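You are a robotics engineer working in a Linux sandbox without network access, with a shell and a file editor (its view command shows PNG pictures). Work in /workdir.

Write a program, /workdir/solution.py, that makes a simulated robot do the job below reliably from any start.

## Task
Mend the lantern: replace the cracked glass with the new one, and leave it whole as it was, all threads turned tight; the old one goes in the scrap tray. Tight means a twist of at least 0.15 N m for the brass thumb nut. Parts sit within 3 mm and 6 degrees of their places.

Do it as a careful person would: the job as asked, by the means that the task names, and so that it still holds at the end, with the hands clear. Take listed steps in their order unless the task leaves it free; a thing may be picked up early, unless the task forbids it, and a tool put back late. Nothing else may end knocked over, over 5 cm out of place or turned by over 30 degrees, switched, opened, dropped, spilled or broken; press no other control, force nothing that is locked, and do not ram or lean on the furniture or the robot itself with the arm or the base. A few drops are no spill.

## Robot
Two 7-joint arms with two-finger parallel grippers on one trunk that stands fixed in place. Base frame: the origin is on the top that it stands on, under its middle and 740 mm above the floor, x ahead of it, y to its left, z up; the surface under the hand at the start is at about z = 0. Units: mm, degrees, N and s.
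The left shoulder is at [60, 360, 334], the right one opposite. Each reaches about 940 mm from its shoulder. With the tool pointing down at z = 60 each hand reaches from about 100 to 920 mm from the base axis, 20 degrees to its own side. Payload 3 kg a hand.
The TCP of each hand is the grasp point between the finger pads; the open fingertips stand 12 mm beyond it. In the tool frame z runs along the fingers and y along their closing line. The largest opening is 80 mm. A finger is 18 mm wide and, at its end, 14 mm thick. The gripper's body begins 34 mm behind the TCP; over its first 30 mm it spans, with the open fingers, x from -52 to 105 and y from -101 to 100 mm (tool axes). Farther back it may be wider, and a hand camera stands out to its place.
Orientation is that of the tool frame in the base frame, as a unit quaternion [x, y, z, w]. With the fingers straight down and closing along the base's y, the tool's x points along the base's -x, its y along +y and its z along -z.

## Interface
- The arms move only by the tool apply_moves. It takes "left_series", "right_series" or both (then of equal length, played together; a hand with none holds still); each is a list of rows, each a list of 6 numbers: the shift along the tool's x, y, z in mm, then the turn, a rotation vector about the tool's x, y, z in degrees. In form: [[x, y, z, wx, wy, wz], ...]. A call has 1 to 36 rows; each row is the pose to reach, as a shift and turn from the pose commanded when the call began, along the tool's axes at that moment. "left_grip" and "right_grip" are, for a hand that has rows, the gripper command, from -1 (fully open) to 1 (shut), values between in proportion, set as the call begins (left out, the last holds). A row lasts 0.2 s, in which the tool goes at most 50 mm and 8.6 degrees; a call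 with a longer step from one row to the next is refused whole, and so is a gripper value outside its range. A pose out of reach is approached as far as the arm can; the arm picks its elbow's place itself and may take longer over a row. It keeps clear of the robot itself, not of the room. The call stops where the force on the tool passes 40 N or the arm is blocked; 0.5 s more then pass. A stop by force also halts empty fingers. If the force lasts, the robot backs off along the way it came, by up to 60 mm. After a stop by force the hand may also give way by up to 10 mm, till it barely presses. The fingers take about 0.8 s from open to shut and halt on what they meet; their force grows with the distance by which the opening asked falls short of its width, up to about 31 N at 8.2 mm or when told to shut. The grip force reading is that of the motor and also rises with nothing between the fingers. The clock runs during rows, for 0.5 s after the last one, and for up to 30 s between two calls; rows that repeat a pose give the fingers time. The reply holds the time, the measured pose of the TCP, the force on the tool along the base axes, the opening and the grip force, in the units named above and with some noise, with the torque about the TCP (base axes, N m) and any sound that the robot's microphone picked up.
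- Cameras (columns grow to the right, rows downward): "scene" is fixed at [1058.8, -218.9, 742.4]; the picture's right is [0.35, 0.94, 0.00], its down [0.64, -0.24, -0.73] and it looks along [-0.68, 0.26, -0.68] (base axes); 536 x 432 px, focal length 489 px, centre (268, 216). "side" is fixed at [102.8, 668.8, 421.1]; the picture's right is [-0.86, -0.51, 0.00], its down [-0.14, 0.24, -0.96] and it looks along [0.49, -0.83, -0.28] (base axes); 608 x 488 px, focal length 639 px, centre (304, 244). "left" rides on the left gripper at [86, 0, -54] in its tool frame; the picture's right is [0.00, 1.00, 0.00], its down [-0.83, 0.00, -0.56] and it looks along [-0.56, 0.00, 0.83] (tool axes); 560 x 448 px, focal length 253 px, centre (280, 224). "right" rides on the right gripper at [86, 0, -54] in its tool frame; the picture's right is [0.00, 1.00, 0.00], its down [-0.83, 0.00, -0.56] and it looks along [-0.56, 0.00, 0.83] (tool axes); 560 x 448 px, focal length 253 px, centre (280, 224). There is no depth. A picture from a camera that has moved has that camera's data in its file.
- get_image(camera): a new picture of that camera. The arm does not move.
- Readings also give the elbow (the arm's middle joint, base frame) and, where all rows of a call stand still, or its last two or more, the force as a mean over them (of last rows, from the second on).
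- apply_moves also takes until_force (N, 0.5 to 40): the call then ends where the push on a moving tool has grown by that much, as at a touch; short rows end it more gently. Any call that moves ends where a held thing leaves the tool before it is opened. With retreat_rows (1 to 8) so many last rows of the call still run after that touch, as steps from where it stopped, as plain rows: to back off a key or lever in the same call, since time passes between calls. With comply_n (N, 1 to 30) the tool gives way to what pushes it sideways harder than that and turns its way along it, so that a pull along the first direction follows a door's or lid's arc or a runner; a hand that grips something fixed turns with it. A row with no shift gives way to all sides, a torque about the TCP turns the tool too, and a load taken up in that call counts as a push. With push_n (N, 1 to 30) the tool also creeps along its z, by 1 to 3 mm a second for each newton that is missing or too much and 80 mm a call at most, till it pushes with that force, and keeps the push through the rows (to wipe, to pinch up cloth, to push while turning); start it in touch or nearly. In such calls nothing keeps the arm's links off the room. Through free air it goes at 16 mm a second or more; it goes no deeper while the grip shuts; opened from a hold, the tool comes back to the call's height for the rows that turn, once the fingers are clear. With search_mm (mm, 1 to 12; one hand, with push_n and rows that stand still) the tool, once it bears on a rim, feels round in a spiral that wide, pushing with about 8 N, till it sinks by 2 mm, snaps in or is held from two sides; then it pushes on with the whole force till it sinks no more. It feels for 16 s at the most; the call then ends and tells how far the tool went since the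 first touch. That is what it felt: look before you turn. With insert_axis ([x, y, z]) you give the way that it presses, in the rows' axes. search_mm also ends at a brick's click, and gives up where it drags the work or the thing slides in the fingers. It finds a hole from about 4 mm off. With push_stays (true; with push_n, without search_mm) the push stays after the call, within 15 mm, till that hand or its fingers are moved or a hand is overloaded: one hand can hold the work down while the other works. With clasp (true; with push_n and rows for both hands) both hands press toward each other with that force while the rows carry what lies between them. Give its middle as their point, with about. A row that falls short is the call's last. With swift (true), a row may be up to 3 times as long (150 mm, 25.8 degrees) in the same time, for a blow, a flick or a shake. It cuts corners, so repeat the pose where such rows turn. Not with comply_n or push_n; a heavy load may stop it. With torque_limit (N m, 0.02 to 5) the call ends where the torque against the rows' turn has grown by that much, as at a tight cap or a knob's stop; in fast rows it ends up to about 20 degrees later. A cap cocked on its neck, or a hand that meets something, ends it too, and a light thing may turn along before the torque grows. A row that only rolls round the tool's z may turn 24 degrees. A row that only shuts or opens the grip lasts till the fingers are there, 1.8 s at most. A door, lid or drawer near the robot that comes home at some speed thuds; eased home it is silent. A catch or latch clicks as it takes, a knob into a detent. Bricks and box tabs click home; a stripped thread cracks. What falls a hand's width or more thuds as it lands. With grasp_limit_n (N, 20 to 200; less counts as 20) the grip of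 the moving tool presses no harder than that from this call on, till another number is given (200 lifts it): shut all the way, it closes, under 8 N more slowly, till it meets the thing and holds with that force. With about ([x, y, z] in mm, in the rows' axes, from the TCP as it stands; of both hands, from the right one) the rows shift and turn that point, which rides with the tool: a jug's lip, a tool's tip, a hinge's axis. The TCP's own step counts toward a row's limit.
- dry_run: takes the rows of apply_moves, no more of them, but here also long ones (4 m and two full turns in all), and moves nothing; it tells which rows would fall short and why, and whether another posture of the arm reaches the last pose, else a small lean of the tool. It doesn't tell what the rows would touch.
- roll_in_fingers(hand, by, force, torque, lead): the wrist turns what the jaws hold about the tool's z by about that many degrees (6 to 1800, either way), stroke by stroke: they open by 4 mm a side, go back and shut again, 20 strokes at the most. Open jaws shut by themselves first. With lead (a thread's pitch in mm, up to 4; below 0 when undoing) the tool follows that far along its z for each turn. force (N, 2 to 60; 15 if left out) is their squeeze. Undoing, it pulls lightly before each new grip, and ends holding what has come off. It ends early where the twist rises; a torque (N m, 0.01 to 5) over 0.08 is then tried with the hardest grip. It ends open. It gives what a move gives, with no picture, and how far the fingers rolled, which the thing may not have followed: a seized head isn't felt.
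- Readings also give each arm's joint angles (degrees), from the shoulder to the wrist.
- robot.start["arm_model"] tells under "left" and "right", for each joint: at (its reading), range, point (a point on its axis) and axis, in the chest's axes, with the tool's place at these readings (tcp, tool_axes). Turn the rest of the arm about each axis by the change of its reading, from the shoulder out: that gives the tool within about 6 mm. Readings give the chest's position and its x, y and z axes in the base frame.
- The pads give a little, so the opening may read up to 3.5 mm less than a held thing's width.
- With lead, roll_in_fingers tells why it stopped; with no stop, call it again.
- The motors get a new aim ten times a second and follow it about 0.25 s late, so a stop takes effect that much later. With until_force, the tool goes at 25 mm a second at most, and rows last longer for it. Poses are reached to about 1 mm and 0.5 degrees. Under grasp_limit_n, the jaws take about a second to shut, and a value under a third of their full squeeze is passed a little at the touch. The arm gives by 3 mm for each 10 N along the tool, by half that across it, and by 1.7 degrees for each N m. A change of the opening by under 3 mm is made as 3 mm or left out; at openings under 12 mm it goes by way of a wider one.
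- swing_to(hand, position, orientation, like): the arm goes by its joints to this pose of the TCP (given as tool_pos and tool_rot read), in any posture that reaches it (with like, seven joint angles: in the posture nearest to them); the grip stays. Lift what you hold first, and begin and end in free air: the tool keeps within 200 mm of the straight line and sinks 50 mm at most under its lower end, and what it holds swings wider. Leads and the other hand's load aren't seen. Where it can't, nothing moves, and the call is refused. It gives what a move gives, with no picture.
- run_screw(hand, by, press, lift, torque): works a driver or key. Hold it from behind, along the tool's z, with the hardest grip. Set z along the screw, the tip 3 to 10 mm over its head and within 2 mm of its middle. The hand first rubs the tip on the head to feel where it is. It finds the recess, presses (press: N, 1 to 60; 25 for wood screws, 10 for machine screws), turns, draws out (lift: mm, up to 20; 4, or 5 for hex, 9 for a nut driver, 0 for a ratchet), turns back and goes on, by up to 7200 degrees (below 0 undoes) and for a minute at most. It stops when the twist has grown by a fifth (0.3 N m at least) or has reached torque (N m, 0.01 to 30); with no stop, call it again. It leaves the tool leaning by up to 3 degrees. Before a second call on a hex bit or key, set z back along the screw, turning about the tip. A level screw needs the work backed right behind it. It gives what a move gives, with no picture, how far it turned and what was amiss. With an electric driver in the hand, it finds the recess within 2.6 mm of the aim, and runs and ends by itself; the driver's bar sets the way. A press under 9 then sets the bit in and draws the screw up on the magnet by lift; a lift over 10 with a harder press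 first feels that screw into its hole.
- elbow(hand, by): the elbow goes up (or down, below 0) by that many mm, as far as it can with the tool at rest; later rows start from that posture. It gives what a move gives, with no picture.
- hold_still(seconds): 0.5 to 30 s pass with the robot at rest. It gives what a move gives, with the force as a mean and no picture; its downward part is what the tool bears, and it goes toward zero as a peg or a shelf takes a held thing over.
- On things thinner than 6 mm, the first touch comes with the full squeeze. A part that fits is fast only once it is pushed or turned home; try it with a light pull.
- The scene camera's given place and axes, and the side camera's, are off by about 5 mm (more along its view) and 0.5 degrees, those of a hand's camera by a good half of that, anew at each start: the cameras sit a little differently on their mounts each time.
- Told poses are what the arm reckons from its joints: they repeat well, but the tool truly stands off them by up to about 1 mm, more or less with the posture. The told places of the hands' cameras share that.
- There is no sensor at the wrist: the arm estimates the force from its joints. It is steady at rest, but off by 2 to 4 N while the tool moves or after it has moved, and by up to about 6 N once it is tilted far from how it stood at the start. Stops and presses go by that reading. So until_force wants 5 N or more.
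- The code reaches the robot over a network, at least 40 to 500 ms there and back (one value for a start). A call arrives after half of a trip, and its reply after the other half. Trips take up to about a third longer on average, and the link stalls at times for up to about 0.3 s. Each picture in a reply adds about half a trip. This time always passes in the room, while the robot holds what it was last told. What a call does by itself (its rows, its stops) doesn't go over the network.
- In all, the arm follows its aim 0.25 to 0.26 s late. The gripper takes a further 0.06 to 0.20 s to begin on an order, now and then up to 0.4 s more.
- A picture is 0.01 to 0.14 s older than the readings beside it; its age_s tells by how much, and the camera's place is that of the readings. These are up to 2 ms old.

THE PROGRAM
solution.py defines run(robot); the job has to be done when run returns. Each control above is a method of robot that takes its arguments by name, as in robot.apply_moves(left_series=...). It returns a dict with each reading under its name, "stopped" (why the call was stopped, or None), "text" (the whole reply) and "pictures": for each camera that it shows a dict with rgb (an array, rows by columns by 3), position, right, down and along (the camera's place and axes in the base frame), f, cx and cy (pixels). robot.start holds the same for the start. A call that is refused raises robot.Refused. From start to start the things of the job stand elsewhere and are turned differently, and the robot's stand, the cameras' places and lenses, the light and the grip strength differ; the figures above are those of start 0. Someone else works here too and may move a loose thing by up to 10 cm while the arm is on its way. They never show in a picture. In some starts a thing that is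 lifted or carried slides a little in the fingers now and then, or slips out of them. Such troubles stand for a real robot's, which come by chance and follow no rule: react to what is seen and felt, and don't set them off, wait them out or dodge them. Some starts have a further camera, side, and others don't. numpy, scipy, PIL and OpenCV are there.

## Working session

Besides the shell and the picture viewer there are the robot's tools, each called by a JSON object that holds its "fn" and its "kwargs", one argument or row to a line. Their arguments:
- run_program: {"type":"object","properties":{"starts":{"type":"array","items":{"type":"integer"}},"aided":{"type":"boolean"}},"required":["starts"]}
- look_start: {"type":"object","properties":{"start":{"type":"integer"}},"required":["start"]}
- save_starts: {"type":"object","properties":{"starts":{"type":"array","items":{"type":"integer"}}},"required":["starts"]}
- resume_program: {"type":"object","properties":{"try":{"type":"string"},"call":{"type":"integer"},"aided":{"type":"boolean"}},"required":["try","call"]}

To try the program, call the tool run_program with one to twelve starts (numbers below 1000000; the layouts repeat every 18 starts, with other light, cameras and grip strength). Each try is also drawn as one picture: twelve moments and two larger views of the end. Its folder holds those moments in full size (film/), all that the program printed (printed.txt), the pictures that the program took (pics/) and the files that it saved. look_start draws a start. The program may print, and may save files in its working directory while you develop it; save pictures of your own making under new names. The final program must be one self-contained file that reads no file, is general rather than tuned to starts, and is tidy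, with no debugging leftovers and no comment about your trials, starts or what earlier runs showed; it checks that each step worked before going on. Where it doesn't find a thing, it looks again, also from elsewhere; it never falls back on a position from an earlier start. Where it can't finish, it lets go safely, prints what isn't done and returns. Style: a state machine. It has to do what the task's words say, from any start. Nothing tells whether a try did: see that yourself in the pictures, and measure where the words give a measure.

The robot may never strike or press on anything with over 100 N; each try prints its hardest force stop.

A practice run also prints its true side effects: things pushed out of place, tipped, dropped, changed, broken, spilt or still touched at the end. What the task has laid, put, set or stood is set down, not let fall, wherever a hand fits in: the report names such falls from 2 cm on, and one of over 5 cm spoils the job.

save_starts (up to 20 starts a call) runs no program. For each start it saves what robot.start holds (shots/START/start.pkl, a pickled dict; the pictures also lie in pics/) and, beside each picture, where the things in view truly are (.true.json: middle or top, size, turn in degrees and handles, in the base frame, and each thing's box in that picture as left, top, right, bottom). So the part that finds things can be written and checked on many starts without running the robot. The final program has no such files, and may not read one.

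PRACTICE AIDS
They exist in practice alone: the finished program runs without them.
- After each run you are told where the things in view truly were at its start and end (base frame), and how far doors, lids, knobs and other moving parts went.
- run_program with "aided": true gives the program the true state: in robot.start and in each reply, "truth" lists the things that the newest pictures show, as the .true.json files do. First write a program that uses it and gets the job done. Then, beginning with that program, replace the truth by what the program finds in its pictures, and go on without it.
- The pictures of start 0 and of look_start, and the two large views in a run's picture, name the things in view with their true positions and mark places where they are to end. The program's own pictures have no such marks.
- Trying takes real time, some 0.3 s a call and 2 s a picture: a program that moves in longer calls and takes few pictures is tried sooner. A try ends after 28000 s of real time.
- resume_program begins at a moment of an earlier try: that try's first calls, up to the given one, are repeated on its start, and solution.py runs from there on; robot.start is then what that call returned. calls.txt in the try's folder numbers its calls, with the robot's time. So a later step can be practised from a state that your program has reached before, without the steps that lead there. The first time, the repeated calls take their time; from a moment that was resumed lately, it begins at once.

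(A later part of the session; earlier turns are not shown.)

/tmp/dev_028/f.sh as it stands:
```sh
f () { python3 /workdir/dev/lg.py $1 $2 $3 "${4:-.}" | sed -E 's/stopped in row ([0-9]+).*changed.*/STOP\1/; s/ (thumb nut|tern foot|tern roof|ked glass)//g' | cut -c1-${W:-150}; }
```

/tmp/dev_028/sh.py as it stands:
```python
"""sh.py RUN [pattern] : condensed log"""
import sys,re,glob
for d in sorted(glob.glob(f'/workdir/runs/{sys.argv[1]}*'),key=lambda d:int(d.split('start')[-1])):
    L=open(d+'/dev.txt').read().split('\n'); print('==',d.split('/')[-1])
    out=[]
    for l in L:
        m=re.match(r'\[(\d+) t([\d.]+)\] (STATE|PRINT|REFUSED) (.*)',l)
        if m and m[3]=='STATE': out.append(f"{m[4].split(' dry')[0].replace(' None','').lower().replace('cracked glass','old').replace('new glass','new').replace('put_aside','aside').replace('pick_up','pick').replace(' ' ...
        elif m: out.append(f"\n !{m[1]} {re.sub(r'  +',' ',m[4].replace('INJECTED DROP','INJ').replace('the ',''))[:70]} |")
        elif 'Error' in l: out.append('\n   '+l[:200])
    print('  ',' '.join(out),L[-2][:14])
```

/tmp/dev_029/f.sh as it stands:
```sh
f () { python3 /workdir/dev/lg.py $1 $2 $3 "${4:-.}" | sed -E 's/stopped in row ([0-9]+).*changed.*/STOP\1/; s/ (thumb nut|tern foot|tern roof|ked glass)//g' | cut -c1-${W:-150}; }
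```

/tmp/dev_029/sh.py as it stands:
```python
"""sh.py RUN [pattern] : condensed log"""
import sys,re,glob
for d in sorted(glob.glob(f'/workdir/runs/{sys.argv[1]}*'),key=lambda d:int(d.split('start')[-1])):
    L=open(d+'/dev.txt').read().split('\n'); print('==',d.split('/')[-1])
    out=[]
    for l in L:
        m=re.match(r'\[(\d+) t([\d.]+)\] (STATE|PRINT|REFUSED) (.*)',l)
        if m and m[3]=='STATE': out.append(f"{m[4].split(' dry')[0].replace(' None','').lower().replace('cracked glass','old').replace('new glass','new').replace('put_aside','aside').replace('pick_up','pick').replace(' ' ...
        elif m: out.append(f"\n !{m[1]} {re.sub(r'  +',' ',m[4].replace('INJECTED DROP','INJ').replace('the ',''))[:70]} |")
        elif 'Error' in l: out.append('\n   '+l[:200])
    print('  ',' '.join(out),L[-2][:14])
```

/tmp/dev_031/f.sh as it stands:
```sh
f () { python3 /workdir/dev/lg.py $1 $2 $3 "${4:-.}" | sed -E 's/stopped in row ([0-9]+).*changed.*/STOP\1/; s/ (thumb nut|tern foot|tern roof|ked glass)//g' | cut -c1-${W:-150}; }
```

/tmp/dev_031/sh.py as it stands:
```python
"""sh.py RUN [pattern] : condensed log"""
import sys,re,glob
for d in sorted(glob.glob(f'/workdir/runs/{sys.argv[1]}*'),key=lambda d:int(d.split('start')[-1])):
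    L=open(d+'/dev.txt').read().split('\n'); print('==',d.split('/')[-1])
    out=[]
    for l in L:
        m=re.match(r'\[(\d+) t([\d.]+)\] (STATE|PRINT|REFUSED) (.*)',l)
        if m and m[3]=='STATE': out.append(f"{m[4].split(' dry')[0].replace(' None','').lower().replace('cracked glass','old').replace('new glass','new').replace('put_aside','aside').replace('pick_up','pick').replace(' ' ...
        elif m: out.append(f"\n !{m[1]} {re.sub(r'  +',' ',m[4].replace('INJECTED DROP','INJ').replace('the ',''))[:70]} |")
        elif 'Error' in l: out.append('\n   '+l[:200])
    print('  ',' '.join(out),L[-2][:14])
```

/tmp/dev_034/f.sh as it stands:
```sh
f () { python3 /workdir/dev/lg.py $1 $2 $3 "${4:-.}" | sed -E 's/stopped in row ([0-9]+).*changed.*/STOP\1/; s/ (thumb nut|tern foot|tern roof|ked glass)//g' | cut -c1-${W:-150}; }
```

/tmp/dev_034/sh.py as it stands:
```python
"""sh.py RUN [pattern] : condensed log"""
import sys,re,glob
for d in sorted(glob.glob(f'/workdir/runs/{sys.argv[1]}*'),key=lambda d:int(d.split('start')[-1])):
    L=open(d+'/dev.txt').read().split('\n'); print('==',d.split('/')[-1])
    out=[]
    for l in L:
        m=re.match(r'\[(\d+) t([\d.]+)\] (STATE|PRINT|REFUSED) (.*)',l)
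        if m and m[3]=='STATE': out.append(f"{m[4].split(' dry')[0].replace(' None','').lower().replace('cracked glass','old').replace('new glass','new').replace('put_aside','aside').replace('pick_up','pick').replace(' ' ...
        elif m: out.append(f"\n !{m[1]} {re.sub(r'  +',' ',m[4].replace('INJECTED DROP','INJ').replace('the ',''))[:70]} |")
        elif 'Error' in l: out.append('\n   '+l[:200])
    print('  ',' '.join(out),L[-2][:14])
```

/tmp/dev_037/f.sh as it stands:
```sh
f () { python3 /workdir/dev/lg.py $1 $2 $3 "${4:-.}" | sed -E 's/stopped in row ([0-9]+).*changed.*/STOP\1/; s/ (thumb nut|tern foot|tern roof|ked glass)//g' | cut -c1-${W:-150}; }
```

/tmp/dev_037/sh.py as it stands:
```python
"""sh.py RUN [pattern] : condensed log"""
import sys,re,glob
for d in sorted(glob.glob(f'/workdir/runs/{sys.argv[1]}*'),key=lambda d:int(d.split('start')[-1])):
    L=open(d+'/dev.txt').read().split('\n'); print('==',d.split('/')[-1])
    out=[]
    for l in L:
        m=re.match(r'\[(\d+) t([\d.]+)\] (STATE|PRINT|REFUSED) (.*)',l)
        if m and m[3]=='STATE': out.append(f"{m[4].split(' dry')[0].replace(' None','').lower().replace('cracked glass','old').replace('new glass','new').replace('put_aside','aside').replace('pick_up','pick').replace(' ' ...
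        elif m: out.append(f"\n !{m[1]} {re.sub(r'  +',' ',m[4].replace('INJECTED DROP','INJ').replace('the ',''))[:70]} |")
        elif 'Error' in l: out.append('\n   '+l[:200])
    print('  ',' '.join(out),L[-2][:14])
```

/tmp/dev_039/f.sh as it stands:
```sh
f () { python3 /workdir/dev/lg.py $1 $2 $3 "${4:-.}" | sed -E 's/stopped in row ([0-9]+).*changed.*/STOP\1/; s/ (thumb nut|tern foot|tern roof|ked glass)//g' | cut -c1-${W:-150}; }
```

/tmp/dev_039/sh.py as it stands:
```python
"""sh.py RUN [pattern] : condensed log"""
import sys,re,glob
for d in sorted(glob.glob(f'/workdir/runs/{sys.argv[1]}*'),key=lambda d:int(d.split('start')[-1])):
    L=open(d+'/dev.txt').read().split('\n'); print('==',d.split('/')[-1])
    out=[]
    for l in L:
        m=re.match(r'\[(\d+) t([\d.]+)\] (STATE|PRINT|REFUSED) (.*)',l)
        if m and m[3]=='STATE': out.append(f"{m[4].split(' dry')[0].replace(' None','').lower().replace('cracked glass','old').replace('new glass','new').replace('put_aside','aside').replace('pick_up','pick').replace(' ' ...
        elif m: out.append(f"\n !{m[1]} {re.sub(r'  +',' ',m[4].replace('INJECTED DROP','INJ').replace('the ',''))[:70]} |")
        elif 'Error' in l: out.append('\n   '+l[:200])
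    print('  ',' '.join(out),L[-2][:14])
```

{"fn": "run_program", "kwargs": {
  "starts": [421,439,403,277,275,3025,431,434,443,441,409,412],
  "aided": true
}}

```text
start 421: the program ran to its end; ended at 1648 s after 1273 calls; force stops 0; side effects: none; picture: runs/040_start421/film.png
truly, at the start (base frame, mm): glass middle [23.0, 198.0, 55.0], turned -44.0 degrees; lantern roof middle [247.0, 318.0, 161.0], turned -135.0 degrees; brass thumb nut middle [286.0, 357.0, 137.0], turned -135.0 degrees; brass thumb nut middle [209.0, 279.0, 137.0], turned -135.0 degrees; cracked glass middle [247.0, 318.0, 73.0], turned -135.0 degrees; lantern scrap top [337.0, 510.0, 4.0], turned -150.0 degrees; leaflet middle [470.0, 137.0, 133.0], turned -149.0 degrees; scrap tray middle [337.0, 510.0, 18.0], turned -150.0 degrees; lantern foot middle [247.0, 318.0, 71.0], turned -135.0 degrees
truly, at the end (base frame, mm): glass middle [249.0, 309.0, 73.0], turned 139.0 degrees; lantern roof middle [250.0, 310.0, 161.0], turned -122.0 degrees; brass thumb nut middle [279.0, 355.0, 137.0], turned 103.0 degrees; brass thumb nut middle [220.0, 263.0, 137.0], turned -61.0 degrees; cracked glass middle [335.0, 511.0, 59.0], turned 174.0 degrees; lantern scrap top [337.0, 510.0, 4.0], turned -150.0 degrees; leaflet middle [470.0, 137.0, 133.0], turned -149.0 degrees; lantern foot middle [249.0, 309.0, 71.0], turned -123.0 degrees
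UNSCREW: the right arm did not get there: stopped in row 2 (left hand): the arm was blocked (arm near the other arm); the commanded pose is now the measured one
A nut is tight: it bore 0.23 N m.
PICK_UP: the right arm did not get there: out of reach
A nut is tight: it bore 0.40 N m.
The lantern is mended, and the cracked glass is in the tray.

start 439: the program ran to its end; ended at 765 s after 701 calls; force stops 0; side effects: lantern foot was pushed out of place; picture: runs/040_start439/film.png
truly, at the start (base frame, mm): glass middle [23.0, 198.0, 55.0], turned -44.0 degrees; lantern roof middle [247.0, 318.0, 161.0], turned -135.0 degrees; brass thumb nut middle [286.0, 357.0, 137.0], turned -135.0 degrees; brass thumb nut middle [209.0, 279.0, 137.0], turned -135.0 degrees; cracked glass middle [247.0, 318.0, 73.0], turned -135.0 degrees; lantern scrap top [337.0, 510.0, 4.0], turned -150.0 degrees; leaflet middle [470.0, 137.0, 133.0], turned -149.0 degrees; scrap tray middle [337.0, 510.0, 18.0], turned -150.0 degrees
truly, at the end (base frame, mm): glass middle [23.0, 198.0, 55.0], turned -44.0 degrees; lantern roof middle [141.0, 202.0, 161.0], turned -148.0 degrees; brass thumb nut middle [287.0, -112.0, 6.0], turned 48.0 degrees; brass thumb nut middle [366.0, -118.0, 6.0], turned -84.0 degrees; cracked glass middle [141.0, 204.0, 73.0], turned -148.0 degrees; lantern scrap top [337.0, 510.0, 4.0], turned -150.0 degrees; scrap tray middle [337.0, 510.0, 18.0], turned -150.0 degrees
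UNSCREW: the right arm did not get there: stopped in row 2 (left hand): the arm was blocked (arm near the other arm); the commanded pose is now the measured one
UNSCREW: the nut left the fingers
MAKE_ROOM: the lantern does not slide
MAKE_ROOM: the right arm did not get there: out of reach
MAKE_ROOM: the right arm did not get there: out of reach
PUT_BACK: the right arm finds no way
PUT_BACK: the right arm finds no way
PUT_BACK: the right arm finds no way
PICK_UP: the right arm finds no way
PICK_UP: the right arm finds no way
PICK_UP: the right arm finds no way
PICK_UP: the right arm finds no way
PICK_UP: the right arm finds no way
PICK_UP: the right arm finds no way
PICK_UP: the right arm finds no way
PICK_UP: the right arm finds no way
Not done: the cracked glass is not in its place; the new glass is not in its place; the nut is not tight; the nut is not tight; the lantern is not back in its place.

start 403: the program ran to its end; ended at 1810 s after 2036 calls; force stops 0; side effects: none; picture: runs/040_start403/film.png
truly, at the start (base frame, mm): glass middle [23.0, 198.0, 55.0], turned -44.0 degrees; lantern roof middle [247.0, 318.0, 161.0], turned -135.0 degrees; brass thumb nut middle [286.0, 357.0, 137.0], turned -135.0 degrees; brass thumb nut middle [209.0, 279.0, 137.0], turned -135.0 degrees; cracked glass middle [247.0, 318.0, 73.0], turned -135.0 degrees; lantern scrap top [337.0, 510.0, 4.0], turned -150.0 degrees; leaflet middle [470.0, 137.0, 133.0], turned -149.0 degrees; scrap tray middle [337.0, 510.0, 18.0], turned -150.0 degrees; lantern foot middle [247.0, 318.0, 71.0], turned -135.0 degrees
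truly, at the end (base frame, mm): glass middle [248.0, 312.0, 73.0], turned 138.0 degrees; lantern roof middle [249.0, 313.0, 161.0], turned -123.0 degrees; brass thumb nut middle [279.0, 358.0, 137.0], turned 120.0 degrees; brass thumb nut middle [218.0, 267.0, 137.0], turned 168.0 degrees; cracked glass middle [339.0, 511.0, 59.0], turned 103.0 degrees; lantern scrap top [337.0, 510.0, 4.0], turned -150.0 degrees; leaflet middle [470.0, 137.0, 133.0], turned -149.0 degrees; lantern foot middle [248.0, 313.0, 71.0], turned -123.0 degrees
UNSCREW: the right arm did not get there: stopped in row 27 (left hand): the arm was blocked (arm near the other arm); the commanded pose is now the measured one
PICK_UP: the cracked glass does not stand where it should
PARK: the right arm cannot rise
PARK: the right arm cannot rise
PARK: the right arm cannot rise
PARK: the right arm cannot rise
A nut is tight: it bore 0.35 N m.
PICK_UP: the nut does not stand where it should
A nut is tight: it bore 0.31 N m.
The lantern is mended, and the cracked glass is in the tray.

start 277: the program ran to its end; ended at 1470 s after 1296 calls; force stops 0; side effects: none; picture: runs/040_start277/film.png
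truly, at the start (base frame, mm): glass middle [23.0, 198.0, 55.0], turned -44.0 degrees; lantern roof middle [247.0, 318.0, 161.0], turned -135.0 degrees; brass thumb nut middle [286.0, 357.0, 137.0], turned -135.0 degrees; brass thumb nut middle [209.0, 279.0, 137.0], turned -135.0 degrees; cracked glass middle [247.0, 318.0, 73.0], turned -135.0 degrees; lantern scrap top [337.0, 510.0, 4.0], turned -150.0 degrees; leaflet middle [470.0, 137.0, 133.0], turned -149.0 degrees; scrap tray middle [337.0, 510.0, 18.0], turned -150.0 degrees; lantern foot middle [247.0, 318.0, 71.0], turned -135.0 degrees
truly, at the end (base frame, mm): glass middle [254.0, 305.0, 73.0], turned 133.0 degrees; lantern roof middle [255.0, 306.0, 161.0], turned -127.0 degrees; brass thumb nut middle [288.0, 349.0, 137.0], turned -132.0 degrees; brass thumb nut middle [222.0, 261.0, 137.0], turned -117.0 degrees; cracked glass middle [338.0, 511.0, 59.0], turned 149.0 degrees; lantern scrap top [337.0, 510.0, 4.0], turned -150.0 degrees; leaflet middle [470.0, 137.0, 133.0], turned -149.0 degrees; lantern foot middle [255.0, 305.0, 71.0], turned -127.0 degrees
UNSCREW: the right arm did not get there: stopped in row 4 (left hand): the arm was blocked (arm near the other arm); the commanded pose is now the measured one
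A nut is tight: it bore 0.54 N m.
A nut is tight: it bore 0.34 N m.
The lantern is mended, and the cracked glass is in the tray.

start 275: the program ran to its end; ended at 1766 s after 1262 calls; force stops 0; side effects: none; picture: runs/040_start275/film.png
truly, at the start (base frame, mm): glass middle [314.0, 68.0, 55.0], turned 97.0 degrees; lantern roof middle [389.0, -35.0, 161.0], turned 135.0 degrees; brass thumb nut middle [428.0, -74.0, 137.0], turned 135.0 degrees; brass thumb nut middle [350.0, 3.0, 137.0], turned 135.0 degrees; cracked glass middle [389.0, -35.0, 73.0], turned 135.0 degrees; lantern scrap top [508.0, -179.0, 4.0], turned 110.0 degrees; scrap tray middle [508.0, -179.0, 18.0], turned 110.0 degrees; leaflet middle [193.0, -219.0, 133.0], turned 135.0 degrees; lantern foot middle [389.0, -35.0, 71.0], turned 135.0 degrees
truly, at the end (base frame, mm): glass middle [381.0, -38.0, 73.0], turned -180.0 degrees; lantern roof middle [381.0, -37.0, 161.0], turned 145.0 degrees; brass thumb nut middle [426.0, -70.0, 137.0], turned 117.0 degrees; brass thumb nut middle [336.0, -7.0, 137.0], turned -59.0 degrees; cracked glass middle [508.0, -178.0, 59.0], turned 35.0 degrees; lantern scrap top [508.0, -179.0, 4.0], turned 110.0 degrees; scrap tray middle [508.0, -179.0, 18.0], turned 110.0 degrees; lantern foot middle [381.0, -39.0, 71.0], turned 145.0 degrees
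UNSCREW: the nut left the fingers
A nut is tight: it bore 0.36 N m.
SET_NUT: the nut left the fingers
PICK_UP: the right arm finds no way
PICK_UP: the right arm finds no way
PICK_UP: the left arm finds no way
A nut is tight: it bore 0.47 N m.
The lantern is mended, and the cracked glass is in the tray.

start 3025: the program ran to its end; ended at 2049 s after 1211 calls; force stops 0; side effects: none; picture: runs/040_start3025/film.png
truly, at the start (base frame, mm): glass middle [400.0, 156.0, 55.0], turned -89.0 degrees; lantern roof middle [460.0, -35.0, 161.0], turned 135.0 degrees; brass thumb nut middle [499.0, -74.0, 137.0], turned 135.0 degrees; brass thumb nut middle [421.0, 4.0, 137.0], turned 135.0 degrees; cracked glass middle [460.0, -35.0, 73.0], turned 135.0 degrees; lantern scrap top [539.0, -205.0, 4.0], turned 38.0 degrees; lantern foot middle [460.0, -35.0, 71.0], turned 135.0 degrees; leaflet middle [218.0, -174.0, 133.0], turned 136.0 degrees; scrap tray middle [539.0, -205.0, 18.0], turned 38.0 degrees
truly, at the end (base frame, mm): glass middle [448.0, -37.0, 73.0], turned -1.0 degrees; lantern roof middle [448.0, -37.0, 161.0], turned 122.0 degrees; brass thumb nut middle [477.0, -84.0, 137.0], turned -85.0 degrees; brass thumb nut middle [419.0, 9.0, 137.0], turned 62.0 degrees; cracked glass middle [540.0, -204.0, 59.0], turned 20.0 degrees; lantern scrap top [539.0, -205.0, 4.0], turned 38.0 degrees; scrap tray middle [539.0, -205.0, 18.0], turned 38.0 degrees
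UNSCREW: the nut left the fingers
A nut is tight: it bore 0.30 N m.
SET_NUT: the nut left the fingers
PUT_ASIDE: the nut left the fingers
PUT_ASIDE: the nut left the fingers
PICK_UP: the right arm finds no way
PICK_UP: the right arm finds no way
A nut is tight: it bore 0.20 N m.
The lantern is mended, and the cracked glass is in the tray.

start 431: the program ran to its end; ended at 1462 s after 1070 calls; force stops 0; side effects: none; picture: runs/040_start431/film.png
truly, at the start (base frame, mm): glass middle [194.0, 44.0, 55.0], turned 175.0 degrees; lantern roof middle [318.0, -35.0, 161.0], turned 135.0 degrees; brass thumb nut middle [357.0, -74.0, 137.0], turned 135.0 degrees; brass thumb nut middle [279.0, 3.0, 137.0], turned 135.0 degrees; cracked glass middle [318.0, -35.0, 73.0], turned 135.0 degrees; lantern scrap top [451.0, -173.0, 4.0], turned 154.0 degrees; leaflet middle [234.0, -270.0, 133.0], turned 136.0 degrees; scrap tray middle [451.0, -173.0, 18.0], turned 154.0 degrees
truly, at the end (base frame, mm): glass middle [318.0, -22.0, 73.0], turned -135.0 degrees; lantern roof middle [319.0, -23.0, 161.0], turned 136.0 degrees; brass thumb nut middle [356.0, -155.0, 6.0], turned 140.0 degrees; brass thumb nut middle [279.0, 16.0, 137.0], turned 125.0 degrees; cracked glass middle [449.0, -172.0, 59.0], turned 111.0 degrees; lantern scrap top [451.0, -173.0, 4.0], turned 154.0 degrees; leaflet middle [234.0, -270.0, 133.0], turned 136.0 degrees; scrap tray middle [451.0, -173.0, 18.0], turned 154.0 degrees; lantern foot middle [318.0, -22.0, 71.0], turned 135.0 degrees
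UNSCREW: the nut left the fingers
SET_NUT: the nut left the fingers
MAKE_ROOM: the lantern does not slide
A nut is tight: it bore 0.38 N m.
PICK_UP: the right arm finds no way
PICK_UP: the right arm finds no way
PICK_UP: the right arm finds no way
PICK_UP: the right arm finds no way
PICK_UP: the right arm finds no way
PICK_UP: the right arm finds no way
PICK_UP: the left arm finds no way
PICK_UP: the right arm finds no way
PICK_UP: the right arm finds no way
PICK_UP: the right arm finds no way
PICK_UP: the left arm finds no way
PICK_UP: the right arm finds no way
PICK_UP: the right arm finds no way
PICK_UP: the left arm finds no way
PICK_UP: the right arm finds no way
PICK_UP: the right arm finds no way
Not done: the nut is not tight.

start 434: the program ran to its end; ended at 2111 s after 1244 calls; force stops 0; side effects: none; picture: runs/040_start434/film.png
truly, at the start (base frame, mm): glass middle [354.0, 132.0, 55.0], turned 0.0 degrees; lantern roof middle [460.0, -35.0, 161.0], turned 135.0 degrees; brass thumb nut middle [498.0, -74.0, 137.0], turned 135.0 degrees; brass thumb nut middle [421.0, 3.0, 137.0], turned 135.0 degrees; cracked glass middle [460.0, -35.0, 73.0], turned 135.0 degrees; lantern scrap top [639.0, -162.0, 4.0], turned 156.0 degrees; scrap tray middle [639.0, -162.0, 18.0], turned 156.0 degrees; lantern foot middle [460.0, -35.0, 71.0], turned 135.0 degrees; leaflet middle [250.0, -149.0, 133.0], turned 143.0 degrees
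truly, at the end (base frame, mm): glass middle [447.0, -25.0, 73.0], turned 124.0 degrees; lantern roof middle [448.0, -26.0, 161.0], turned 148.0 degrees; brass thumb nut middle [494.0, -55.0, 137.0], turned 178.0 degrees; brass thumb nut middle [400.0, 2.0, 137.0], turned 178.0 degrees; cracked glass middle [641.0, -158.0, 59.0], turned 20.0 degrees; lantern scrap top [639.0, -162.0, 4.0], turned 156.0 degrees; leaflet middle [250.0, -149.0, 133.0], turned 143.0 degrees; lantern foot middle [447.0, -26.0, 71.0], turned 149.0 degrees
UNSCREW: the nut left the fingers
PICK_UP: the right arm finds no way
PICK_UP: the right arm finds no way
PICK_UP: the right arm finds no way
PICK_UP: the right arm finds no way
PICK_UP: the right arm finds no way
PICK_UP: the right arm finds no way
PICK_UP: the left arm finds no way
PICK_UP: the right arm finds no way
PICK_UP: the right arm finds no way
PICK_UP: the right arm finds no way
A nut is tight: it bore 0.31 N m.
SET_NUT: the nut left the fingers
PUT_ASIDE: the nut left the fingers
A nut is tight: it bore 0.43 N m.
The lantern is mended, and the cracked glass is in the tray.

start 443: the program ran to its end; ended at 1924 s after 1207 calls; force stops 0; side effects: none; picture: runs/040_start443/film.png
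truly, at the start (base frame, mm): glass middle [106.0, 143.0, 55.0], turned 78.0 degrees; lantern roof middle [389.0, 35.0, 161.0], turned 135.0 degrees; brass thumb nut middle [428.0, -4.0, 137.0], turned 135.0 degrees; brass thumb nut middle [350.0, 74.0, 137.0], turned 135.0 degrees; cracked glass middle [389.0, 35.0, 73.0], turned 135.0 degrees; lantern scrap top [526.0, -98.0, 4.0], turned 106.0 degrees; scrap tray middle [526.0, -98.0, 18.0], turned 106.0 degrees; leaflet middle [261.0, -190.0, 133.0], turned 131.0 degrees
truly, at the end (base frame, mm): glass middle [375.0, 18.0, 73.0], turned -166.0 degrees; lantern roof middle [374.0, 17.0, 161.0], turned 155.0 degrees; brass thumb nut middle [424.0, -5.0, 137.0], turned -144.0 degrees; brass thumb nut middle [325.0, 42.0, 137.0], turned 21.0 degrees; cracked glass middle [526.0, -97.0, 59.0], turned 31.0 degrees; lantern scrap top [526.0, -98.0, 4.0], turned 106.0 degrees; leaflet middle [261.0, -190.0, 133.0], turned 131.0 degrees; scrap tray middle [526.0, -98.0, 18.0], turned 106.0 degrees; lantern foot middle [374.0, 18.0, 71.0], turned 155.0 degrees
UNSCREW: the nut left the fingers
SET_NUT: the nut left the fingers
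MAKE_ROOM: the lantern is not where it was
MAKE_ROOM: the lantern has no free way
MAKE_ROOM: the lantern has no free way
PUT_BACK: the lantern is not where it was
A nut is tight: it bore 0.52 N m.
PICK_UP: the right arm finds no way
PICK_UP: the right arm finds no way
A nut is tight: it bore 0.44 N m.
The lantern is mended, and the cracked glass is in the tray.

start 441: the program ran to its end; ended at 1482 s after 1013 calls; force stops 0; side effects: none; picture: runs/040_start441/film.png
truly, at the start (base frame, mm): glass middle [373.0, 139.0, 55.0], turned 82.0 degrees; lantern roof middle [460.0, -106.0, 161.0], turned 135.0 degrees; brass thumb nut middle [498.0, -145.0, 137.0], turned 135.0 degrees; brass thumb nut middle [421.0, -67.0, 137.0], turned 135.0 degrees; cracked glass middle [460.0, -106.0, 73.0], turned 135.0 degrees; lantern scrap top [659.0, -253.0, 4.0], turned 120.0 degrees; scrap tray middle [659.0, -253.0, 18.0], turned 120.0 degrees; leaflet middle [232.0, -231.0, 133.0], turned 135.0 degrees; lantern foot middle [460.0, -106.0, 71.0], turned 135.0 degrees
truly, at the end (base frame, mm): glass middle [462.0, -107.0, 73.0], turned -170.0 degrees; lantern roof middle [461.0, -107.0, 161.0], turned 143.0 degrees; brass thumb nut middle [506.0, -140.0, 137.0], turned -43.0 degrees; brass thumb nut middle [419.0, -74.0, 137.0], turned -95.0 degrees; cracked glass middle [662.0, -251.0, 59.0], turned 12.0 degrees; lantern scrap top [659.0, -253.0, 4.0], turned 120.0 degrees
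UNSCREW: the nut left the fingers
SET_NUT: the nut left the fingers
A nut is tight: it bore 0.48 N m.
A nut is tight: it bore 0.30 N m.
The lantern is mended, and the cracked glass is in the tray.

start 409: the program ran to its end; ended at 1573 s after 969 calls; force stops 0; side effects: none; picture: runs/040_start409/film.png
truly, at the start (base frame, mm): glass middle [343.0, 17.0, 55.0], turned -150.0 degrees; lantern roof middle [460.0, -106.0, 161.0], turned 135.0 degrees; brass thumb nut middle [499.0, -145.0, 137.0], turned 135.0 degrees; brass thumb nut middle [421.0, -67.0, 137.0], turned 135.0 degrees; cracked glass middle [460.0, -106.0, 73.0], turned 135.0 degrees; lantern scrap top [611.0, -290.0, 4.0], turned 106.0 degrees; leaflet middle [323.0, -333.0, 133.0], turned 133.0 degrees; lantern foot middle [460.0, -106.0, 71.0], turned 135.0 degrees; scrap tray middle [611.0, -290.0, 18.0], turned 106.0 degrees
truly, at the end (base frame, mm): glass middle [458.0, -113.0, 73.0], turned -83.0 degrees; lantern roof middle [457.0, -112.0, 161.0], turned 121.0 degrees; brass thumb nut middle [487.0, -160.0, 137.0], turned -162.0 degrees; brass thumb nut middle [430.0, -66.0, 137.0], turned -28.0 degrees; cracked glass middle [615.0, -289.0, 59.0], turned 9.0 degrees; lantern scrap top [611.0, -290.0, 4.0], turned 106.0 degrees; leaflet middle [323.0, -333.0, 133.0], turned 133.0 degrees
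UNSCREW: the nut left the fingers
SET_NUT: the nut left the fingers
A nut is tight: it bore 0.34 N m.
A nut is tight: it bore 0.27 N m.
The lantern is mended, and the cracked glass is in the tray.

start 412: the program ran to its end; ended at 1929 s after 1132 calls; force stops 0; side effects: none; picture: runs/040_start412/film.png
truly, at the start (base frame, mm): glass middle [363.0, 68.0, 55.0], turned -171.0 degrees; lantern roof middle [460.0, -35.0, 161.0], turned 135.0 degrees; brass thumb nut middle [499.0, -74.0, 137.0], turned 135.0 degrees; brass thumb nut middle [421.0, 4.0, 137.0], turned 135.0 degrees; cracked glass middle [460.0, -35.0, 73.0], turned 135.0 degrees; lantern scrap top [611.0, -198.0, 4.0], turned 164.0 degrees; scrap tray middle [611.0, -198.0, 18.0], turned 164.0 degrees; lantern foot middle [460.0, -35.0, 71.0], turned 135.0 degrees; leaflet middle [229.0, -167.0, 133.0], turned 142.0 degrees
truly, at the end (base frame, mm): glass middle [466.0, -40.0, 73.0], turned -92.0 degrees; lantern roof middle [465.0, -40.0, 161.0], turned 146.0 degrees; brass thumb nut middle [512.0, -71.0, 137.0], turned 115.0 degrees; brass thumb nut middle [421.0, -10.0, 137.0], turned -169.0 degrees; cracked glass middle [612.0, -197.0, 59.0], turned 18.0 degrees; lantern scrap top [611.0, -198.0, 4.0], turned 164.0 degrees; lantern foot middle [466.0, -40.0, 71.0], turned 146.0 degrees
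UNSCREW: the nut left the fingers
SET_NUT: the nut left the fingers
A nut is tight: it bore 0.37 N m.
PICK_UP: the right arm finds no way
PICK_UP: the right arm finds no way
PICK_UP: the right arm finds no way
PICK_UP: the right arm finds no way
PICK_UP: the nut has moved
SET_NUT: the nut does not go into its place
A nut is tight: it bore 0.44 N m.
The lantern is mended, and the cracked glass is in the tray.
```

```bash
cd /workdir; . dev/f.sh; n=$(grep -m1 "arm near the other" runs/040_start277/dev.txt | sed -E 's/^\[([0-9]+) .*/\1/'); W=190 f 040_start277 80 $((n+22)) | grep -v "dry r" | head -50;  W=150 f 040_start277 80 $((n)) | grep "dry r" | tail -5
```

```text
[82] r 12 G-1.0 [247.5 315.8 240. ] y4.5 tilt0.2 e22 F[2.7, -0.9, 1.8] Tz-0.16 w80.0 g0.1 
[83] fit LANTERN [6, 7, 8, 4, 5] [247.7 318. 0. ] y-135.0 t0.0 d[0.2 3. 0. ] s0.92 ok [-1.2 0.4 -0.8 0.1 0.2 -0.3] [247.0, 318.0, 71.0] y-135.0 t0 
[83] guesses new glass [4, 5] ['[ 23.5 197.8 55. ] t0 s0.38', '[408. 237.1 55. ] t0 s0.25', '[431.1 195. 55. ] t0 s0.25'] glass [23.0, 198.0, 55.0] y-44.0 t0 | [247.0, 318.0, 73.0] y-135.0 t
[83] fit GLASS [4, 5] [ 23.4 197.8 0. ] y0.0 t0.0 d[-0.1 -0. 0. ] s0.77 ok glass [23.0, 198.0, 55.0] y-44.0 t0 | [247.0, 318.0, 73.0] y-135.0 t0 
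[85] r 25 G-1.0 [377.8 -41.4 450.2] y45.0 tilt0.3 e-9 F[0.0, -1.2, 0.6] Tz-0.04 w80.0 g0.1 
[88] r 14 G-1.0 [281.9 32. 450.1] y-35.0 tilt0.2 e-48 F[0.3, -1.0, 0.7] Tz-0.08 w80.0 g0.0 
[91] r 24 G-1.0 [ 450.5 -137.3 450. ] y-234.9 tilt0.1 e32 F[-1.3, 1.4, 0.5] Tz-0.27 w80.0 g0.2 
[92] STATE UNSCREW nut dry 67 real 56 cpu 5 
[134] r 33 G0.05 [208.2 279.1 211.6] y30.3 tilt0.2 e33 F[-0.5, 0.5, 2.1] Tz0.12 w37.4 g0.1 
[135] fit LANTERN [12] [248. 318.6 0. ] y-134.8 t0.0 d[0.3 0.5 0. ] s0.87 ok [247.0, 318.0, 71.0] y-135.0 t0 
[136] r 4 [209.7 279.3 176.5] y29.7 tilt0.0 e74 F[1.7, -1.9, 1.3] Tz0.04 w37.4 g0.1 
[137] r 2 [209. 280.1 176.6] y30.1 tilt0.0 e74 F[1.6, -1.2, 2.2] Tz0.04 w37.4 g0.1 
[138] r 2 [209.7 279.2 176.5] y30.1 tilt0.0 e74 F[1.5, -0.7, 2.0] Tz0.03 w37.4 g0.0 
[139] fit LANTERN [13] [248.1 318.3 0. ] y-134.8 t0.0 d[ 0.1 -0.3 0. ] s0.90 ok [247.0, 318.0, 71.0] y-135.0 t0 
[140] r 4 [209.6 279.1 176.2] y80.2 tilt0.2 e95 F[1.6, -1.2, 1.6] Tz-0.04 w37.4 g0.2 
[141] fit NUT [13, 14] [208.6 278.6 131.9] y-135.1 t0.0 d[-0.6 -0.9 0.9] s0.97 ok [286.0, 357.0, 137.0] y-135.0 t0 | [209.0, 279.0, 137.0] y-135.0 t0 
[142] r 8 [208.8 278.8 165.3] y30.0 tilt0.3 e75 F[0.1, -1.4, 2.7] Tz-0.01 w37.4 g0.0 
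[143] r 5 {'until_force': 7.0} [208.2 278.5 151.1] y30.1 tilt0.3 e77 F[0.7, -0.4, 2.0] Tz0.2 w37.4 g0.1 
[144] r 1 G1.0 [208.3 278.6 151.3] y30.0 tilt0.2 e77 F[0.5, 0.7, 2.0] Tz0.17 w22.7 g39.8 
[145] r 15 {'torque_limit': 0.4} [208.7 278.3 151.4] y79.6 tilt0.2 e99 F[0.3, -0.5, 2.3] Tz0.18 w22.7 g40.2 
[146] fit LANTERN [15] [247.7 318.3 0. ] y-135.1 t0.0 d[0.1 0.8 0. ] s0.79 ok [248.0, 318.0, 71.0] y-135.0 t0 
[147] r 4 G0.19 [208.6 278.4 151.2] y46.4 tilt0.0 e80 F[1.5, -1.2, 1.2] Tz-0.11 w31.8 g0.0 stopped in row 4 (left hand): the arm was blocked (arm near the other arm) 
[147] PRINT UNSCREW: the right arm did not get there: stopped in row 4 (left hand): the arm was blocked (arm near the other arm) 
[148] r 1 G-0.0 [208.7 278.4 151.2] y46.4 tilt0.0 e82 F[1.5, -1.1, 1.2] Tz-0.1 w41.8 g0.0 
[150] r 3 {'until_force': 15.0} [208.8 277.7 161. ] y46.4 tilt0.0 e84 F[0.2, -1.5, -0.8] Tz-0.09 w41.8 g0.0 
[150] STATE UNSCREW nut dry 109 real 110 cpu 6 
[152] r 11 G0.05 [208.8 278.7 211.5] y10.3 tilt0.2 e62 F[0.3, -0.9, 2.3] Tz0.03 w37.8 g0.0 
[153] fit LANTERN [16] [247.4 318. 0. ] y-135.0 t0.0 d[0.1 0.1 0. ] s0.94 ok [248.0, 318.0, 71.0] y-135.0 t0 
[154] r 4 [208.6 278.5 176.7] y10.4 tilt0.1 e82 F[0.4, 1.4, 2.7] Tz0.29 w37.8 g0.0 
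[155] r 2 [208.7 278.5 176.9] y10.4 tilt0.2 e81 F[0.4, 1.4, 2.7] Tz0.29 w37.8 g0.0 
[156] r 2 [209. 280.2 176.1] y10.4 tilt0.4 e84 F[0.5, -0.4, 3.1] Tz0.24 w37.8 g0.0 
[157] fit LANTERN [17] [248. 318.4 0. ] y-135.0 t0.0 d[0.7 0.5 0. ] s0.95 ok [248.0, 318.0, 71.0] y-135.0 t0 
[158] r 4 [209.1 280.3 176.1] y80.6 tilt0.4 e117 F[0.2, -0.8, 1.4] Tz0.13 w37.8 g0.1 
[159] fit NUT [17, 18] [208.9 279. 131.3] y-135.2 t0.0 d[ 0.5 -0.1 -0.7] s0.96 ok [286.0, 357.0, 137.0] y-135.0 t0 | [209.0, 279.0, 138.0] y-85.0 t0 
[160] r 11 [208. 278.8 165.4] y10.2 tilt0.3 e86 F[-0.8, -0.8, 2.3] Tz0.09 w37.8 g0.1 
[161] r 2 [209.3 278.4 165.5] y10.3 tilt0.2 e86 F[-1.4, -1.6, 2.5] Tz0.12 w37.8 g0.0 
[162] r 2 [208.8 279.1 165.5] y10.8 tilt0.5 e85 F[-0.8, -1.2, 3.3] Tz0.04 w37.8 g0.1 
[163] r 5 {'until_force': 7.0} [208.9 279.7 151.3] y10.8 tilt0.5 e87 F[0.4, -0.3, 5.8] Tz0.15 w37.8 g0.1 
[164] r 1 G1.0 [209.2 279.5 151.3] y10.8 tilt0.6 e87 F[0.7, -2.4, 4.4] Tz0.11 w23.7 g40.1 
[165] r 21 {'torque_limit': 0.4} [208.7 280. 151.5] y80.5 tilt0.3 e120 F[0.1, -0.1, 1.8] Tz0.19 w23.7 g40.0 
[166] fit LANTERN [19] [247.9 318.4 0. ] y-135.2 t0.0 d[-0.1 0.6 0. ] s0.83 ok [247.0, 318.0, 71.0] y-135.0 t0 
[167] r 4 G0.19 [208.6 280.1 151.5] y10.1 tilt0.5 e87 F[1.7, -1.8, 0.2] Tz-0.01 w31.7 g0.1 
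[168] r 4 G1.0 [208.9 279.7 151.6] y80.9 tilt0.3 e121 F[0.3, 0.6, 1.7] Tz-0.08 w22.2 g40.2 
[169] r 4 G0.19 [208.4 279.7 152. ] y9.9 tilt0.4 e87 F[1.0, -1.4, 2.5] Tz-0.07 w32.2 g0.1 
[128] dry r 20/36 at [209. 279. 260.] y20 roll57 to [209. 279. 152.] y20 the other arm 
[129] dry r 20/36 at [209. 279. 260.] y20 roll57 to [209. 279. 152.] y20 the other arm 
[130] dry r 20/36 at [209. 279. 260.] y20 roll57 to [209. 279. 152.] y20 the other arm 
[131] dry r 21/36 at [209. 279. 260.] y20 roll57 to [209. 279. 152.] y20 the other arm 
[132] dry r 21/36 at [209. 279. 260.] y20 roll57 to [209. 279. 152.] y20 the other arm 
```

```bash
cd /workdir; for s in 439 431 403 443; do python3 dev/sh.py 040_start$s | cut -c1-200 | grep -v "finds no way | pick:nut@[0-9]* $" | head -24; done
```

```text
== 040_start439
   survey@0 unscrew:nut@93 
 !143 UNSCREW: right arm did not get there: stopped in row 2 (left hand): ar | unscrew:nut@146 aside:nut@271 unscrew:nut@283 
 !416 INJ beside [322.2 360.7 175. ] | 
 !416 UNSCREW: nut left fingers | search:nut@419 
 !483 noted nut TABLE [322.1 359.8 6. ] tilt 0 axis 0 thumb nut [322.0, 360. | make_room:nut@483 
 !500 MAKE_ROOM: lantern does not slide | make_room:nut@503 
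 !520 MAKE_ROOM: right arm did not get there: out of reach | make_room:nut@524 
 !545 MAKE_ROOM: right arm did not get there: out of reach | pick:nut@548 aside:nut@561 put_back@572 
 !593 PUT_BACK: right arm finds no way | put_back@596 
 !604 PUT_BACK: right arm finds no way | put_back@607 
 !615 PUT_BACK: right arm finds no way | pick:roof@618 
 !627 PICK_UP: right arm finds no way | pick:roof@630 
 !638 PICK_UP: right arm finds no way | pick:roof@640 
 !648 PICK_UP: right arm finds no way | pick:roof@650 
 !658 PICK_UP: right arm finds no way | pick:roof@660 
 !668 PICK_UP: right arm finds no way | pick:roof@670 
 !678 PICK_UP: right arm finds no way | pick:roof@680 
 !688 PICK_UP: right arm finds no way | pick:roof@690 
 !698 PICK_UP: right arm finds no way | pick:roof@700 
 !701 Not done: cracked glass is not in its place; new glass is not in its p | [701 t765.2] P
== 040_start431
   survey@0 unscrew:nut@26 aside:nut@181 unscrew:nut@191 
 !323 INJ tray [ 356.1 -153.8 120. ] | 
 !323 UNSCREW: nut left fingers | search:nut@326 
 !345 noted nut TABLE [ 356. -154.6 6. ] tilt 0 axis 0 thumb nut [356.0, -15 | pick:roof@345 aside:roof@359 pick:old@368 scrap:old@382 pick:new@392 seat_glass:new@404 pick:roof@415 seat_roof:roof@428 
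 !473 INJ beside [221.6 -16.7 175. ] | 
 !473 SET_NUT: nut left fingers | search:nut@476 
 !494 noted nut TABLE [222.7 -17.2 6. ] tilt 0 axis 0 thumb nut [356.0, -155 | make_room:nut@494 
 !511 MAKE_ROOM: lantern does not slide | make_room:nut@514 search:nut@532 
 !550 noted nut TABLE [222.7 -17.3 6. ] tilt 0 axis 0 thumb nut [356.0, -155 | pick:nut@550 aside:nut@562 put_back@573 pick:nut@589 set_nut:nut@603 tighten:nut@621 
 !869 A nut is tight: it bore 0.38 N m. | pick:nut@873 
 !876 PICK_UP: right arm finds no way | make_room:nut@879 search:nut@895 
 !913 noted nut TABLE [ 356.2 -154.6 6. ] tilt 0 axis 0 thumb nut [356.0, -1 | pick:nut@913 
 !915 PICK_UP: right arm finds no way | make_room:nut@917 search:nut@935 
 !953 noted nut TABLE [ 356. -154.7 6. ] tilt 0 axis 0 thumb nut [356.0, -15 | pick:nut@953 
 !973 PICK_UP: right arm finds no way | put_back@975 make_room:nut@996 search:nut@1014 
 !1033 noted nut TABLE [ 356. -154.7 6. ] tilt 0 axis 0 thumb nut [356.0, -15 | pick:nut@1033 
 !1039 PICK_UP: right arm finds no way | put_back@1041 pick:nut@1059 
 !1070 Not done: nut is not tight. | [1070 t1462.0]
== 040_start403
   survey@0 unscrew:nut@92 
 !134 UNSCREW: right arm did not get there: stopped in row 27 (left hand): a | unscrew:nut@137 aside:nut@274 unscrew:nut@285 aside:nut@412 pick:roof@422 aside:roof@437 pick:old@447 aside:old@463 pick:
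 !492 PICK_UP: cracked glass does not stand where it should | search:old@494 
 !781 PARK: right arm cannot rise | 
 !827 PARK: right arm cannot rise | 
 !873 PARK: right arm cannot rise | 
 !919 PARK: right arm cannot rise | 
 !1038 noted cracked glass TABLE [380.1 279.5 55. ] tilt 0 axis 0 glass [23.0 | pick:old@1038 scrap:old@1053 pick:new@1063 seat_glass:new@1078 pick:roof@1260 seat_roof:roof@1272 pick:nut@1297 set_nut:
 !1550 A nut is tight: it bore 0.35 N m. | pick:nut@1554 
 !1562 PICK_UP: nut does not stand where it should | search:nut@1565 
 !1589 noted nut TABLE [ 211.2 -120.7 6. ] tilt 0 axis 0 thumb nut [212.0, -1 | pick:nut@1589 aside:nut@1602 pick:nut@1611 set_nut:nut@1627 tighten:nut@1726 
 !1936 A nut is tight: it bore 0.31 N m. | 
 !1940 INJECTED yaw -114.14467956550641 | put_back@1940 inspect@1958 done@2036 
 !2036 The lantern is mended, and cracked glass is in tray. | [2036 t1809.6]
== 040_start443
   survey@0 unscrew:nut@25 aside:nut@186 unscrew:nut@195 
 !320 INJ tray [526.7 -4.6 60. ] | 
 !320 UNSCREW: nut left fingers | search:nut@323 
 !341 noted nut TABLE [530.1 -5. 6. ] tilt 0 axis 0 thumb nut [529.0, -4.0,  | pick:roof@341 aside:roof@355 pick:old@364 scrap:old@376 pick:new@386 seat_glass:new@400 pick:roof@412 seat_roof:roof@426 
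 !468 INJ beside [360.2 117.7 175. ] | 
 !468 SET_NUT: nut left fingers | search:nut@471 
 !489 noted nut TABLE [370.6 119.6 6. ] tilt 0 axis 0 thumb nut [529.0, -4.0 | make_room:nut@489 
 !504 MAKE_ROOM: lantern is not where it was | look_again@507 make_room:nut@517 
 !529 MAKE_ROOM: lantern has no free way | make_room:nut@532 
 !542 MAKE_ROOM: lantern has no free way | pick:nut@545 aside:nut@571 put_back@580 
 !589 PUT_BACK: lantern is not where it was | look_again@592 put_back@602 pick:nut@620 set_nut:nut@634 tighten:nut@652 
 !865 A nut is tight: it bore 0.52 N m. | pick:nut@869 
 !872 PICK_UP: right arm finds no way | make_room:nut@875 search:nut@893 
 !911 noted nut TABLE [530.1 -4.9 6. ] tilt 0 axis 0 thumb nut [529.0, -4.0, | pick:nut@911 aside:nut@924 put_back@934 pick:nut@952 set_nut:nut@965 tighten:nut@982 
 !1177 A nut is tight: it bore 0.44 N m. | 
 !1181 INJECTED yaw -202.65801970624133 | put_back@1181 inspect@1197 done@1207 
 !1207 The lantern is mended, and cracked glass is in tray. | [1207 t1923.8]
```

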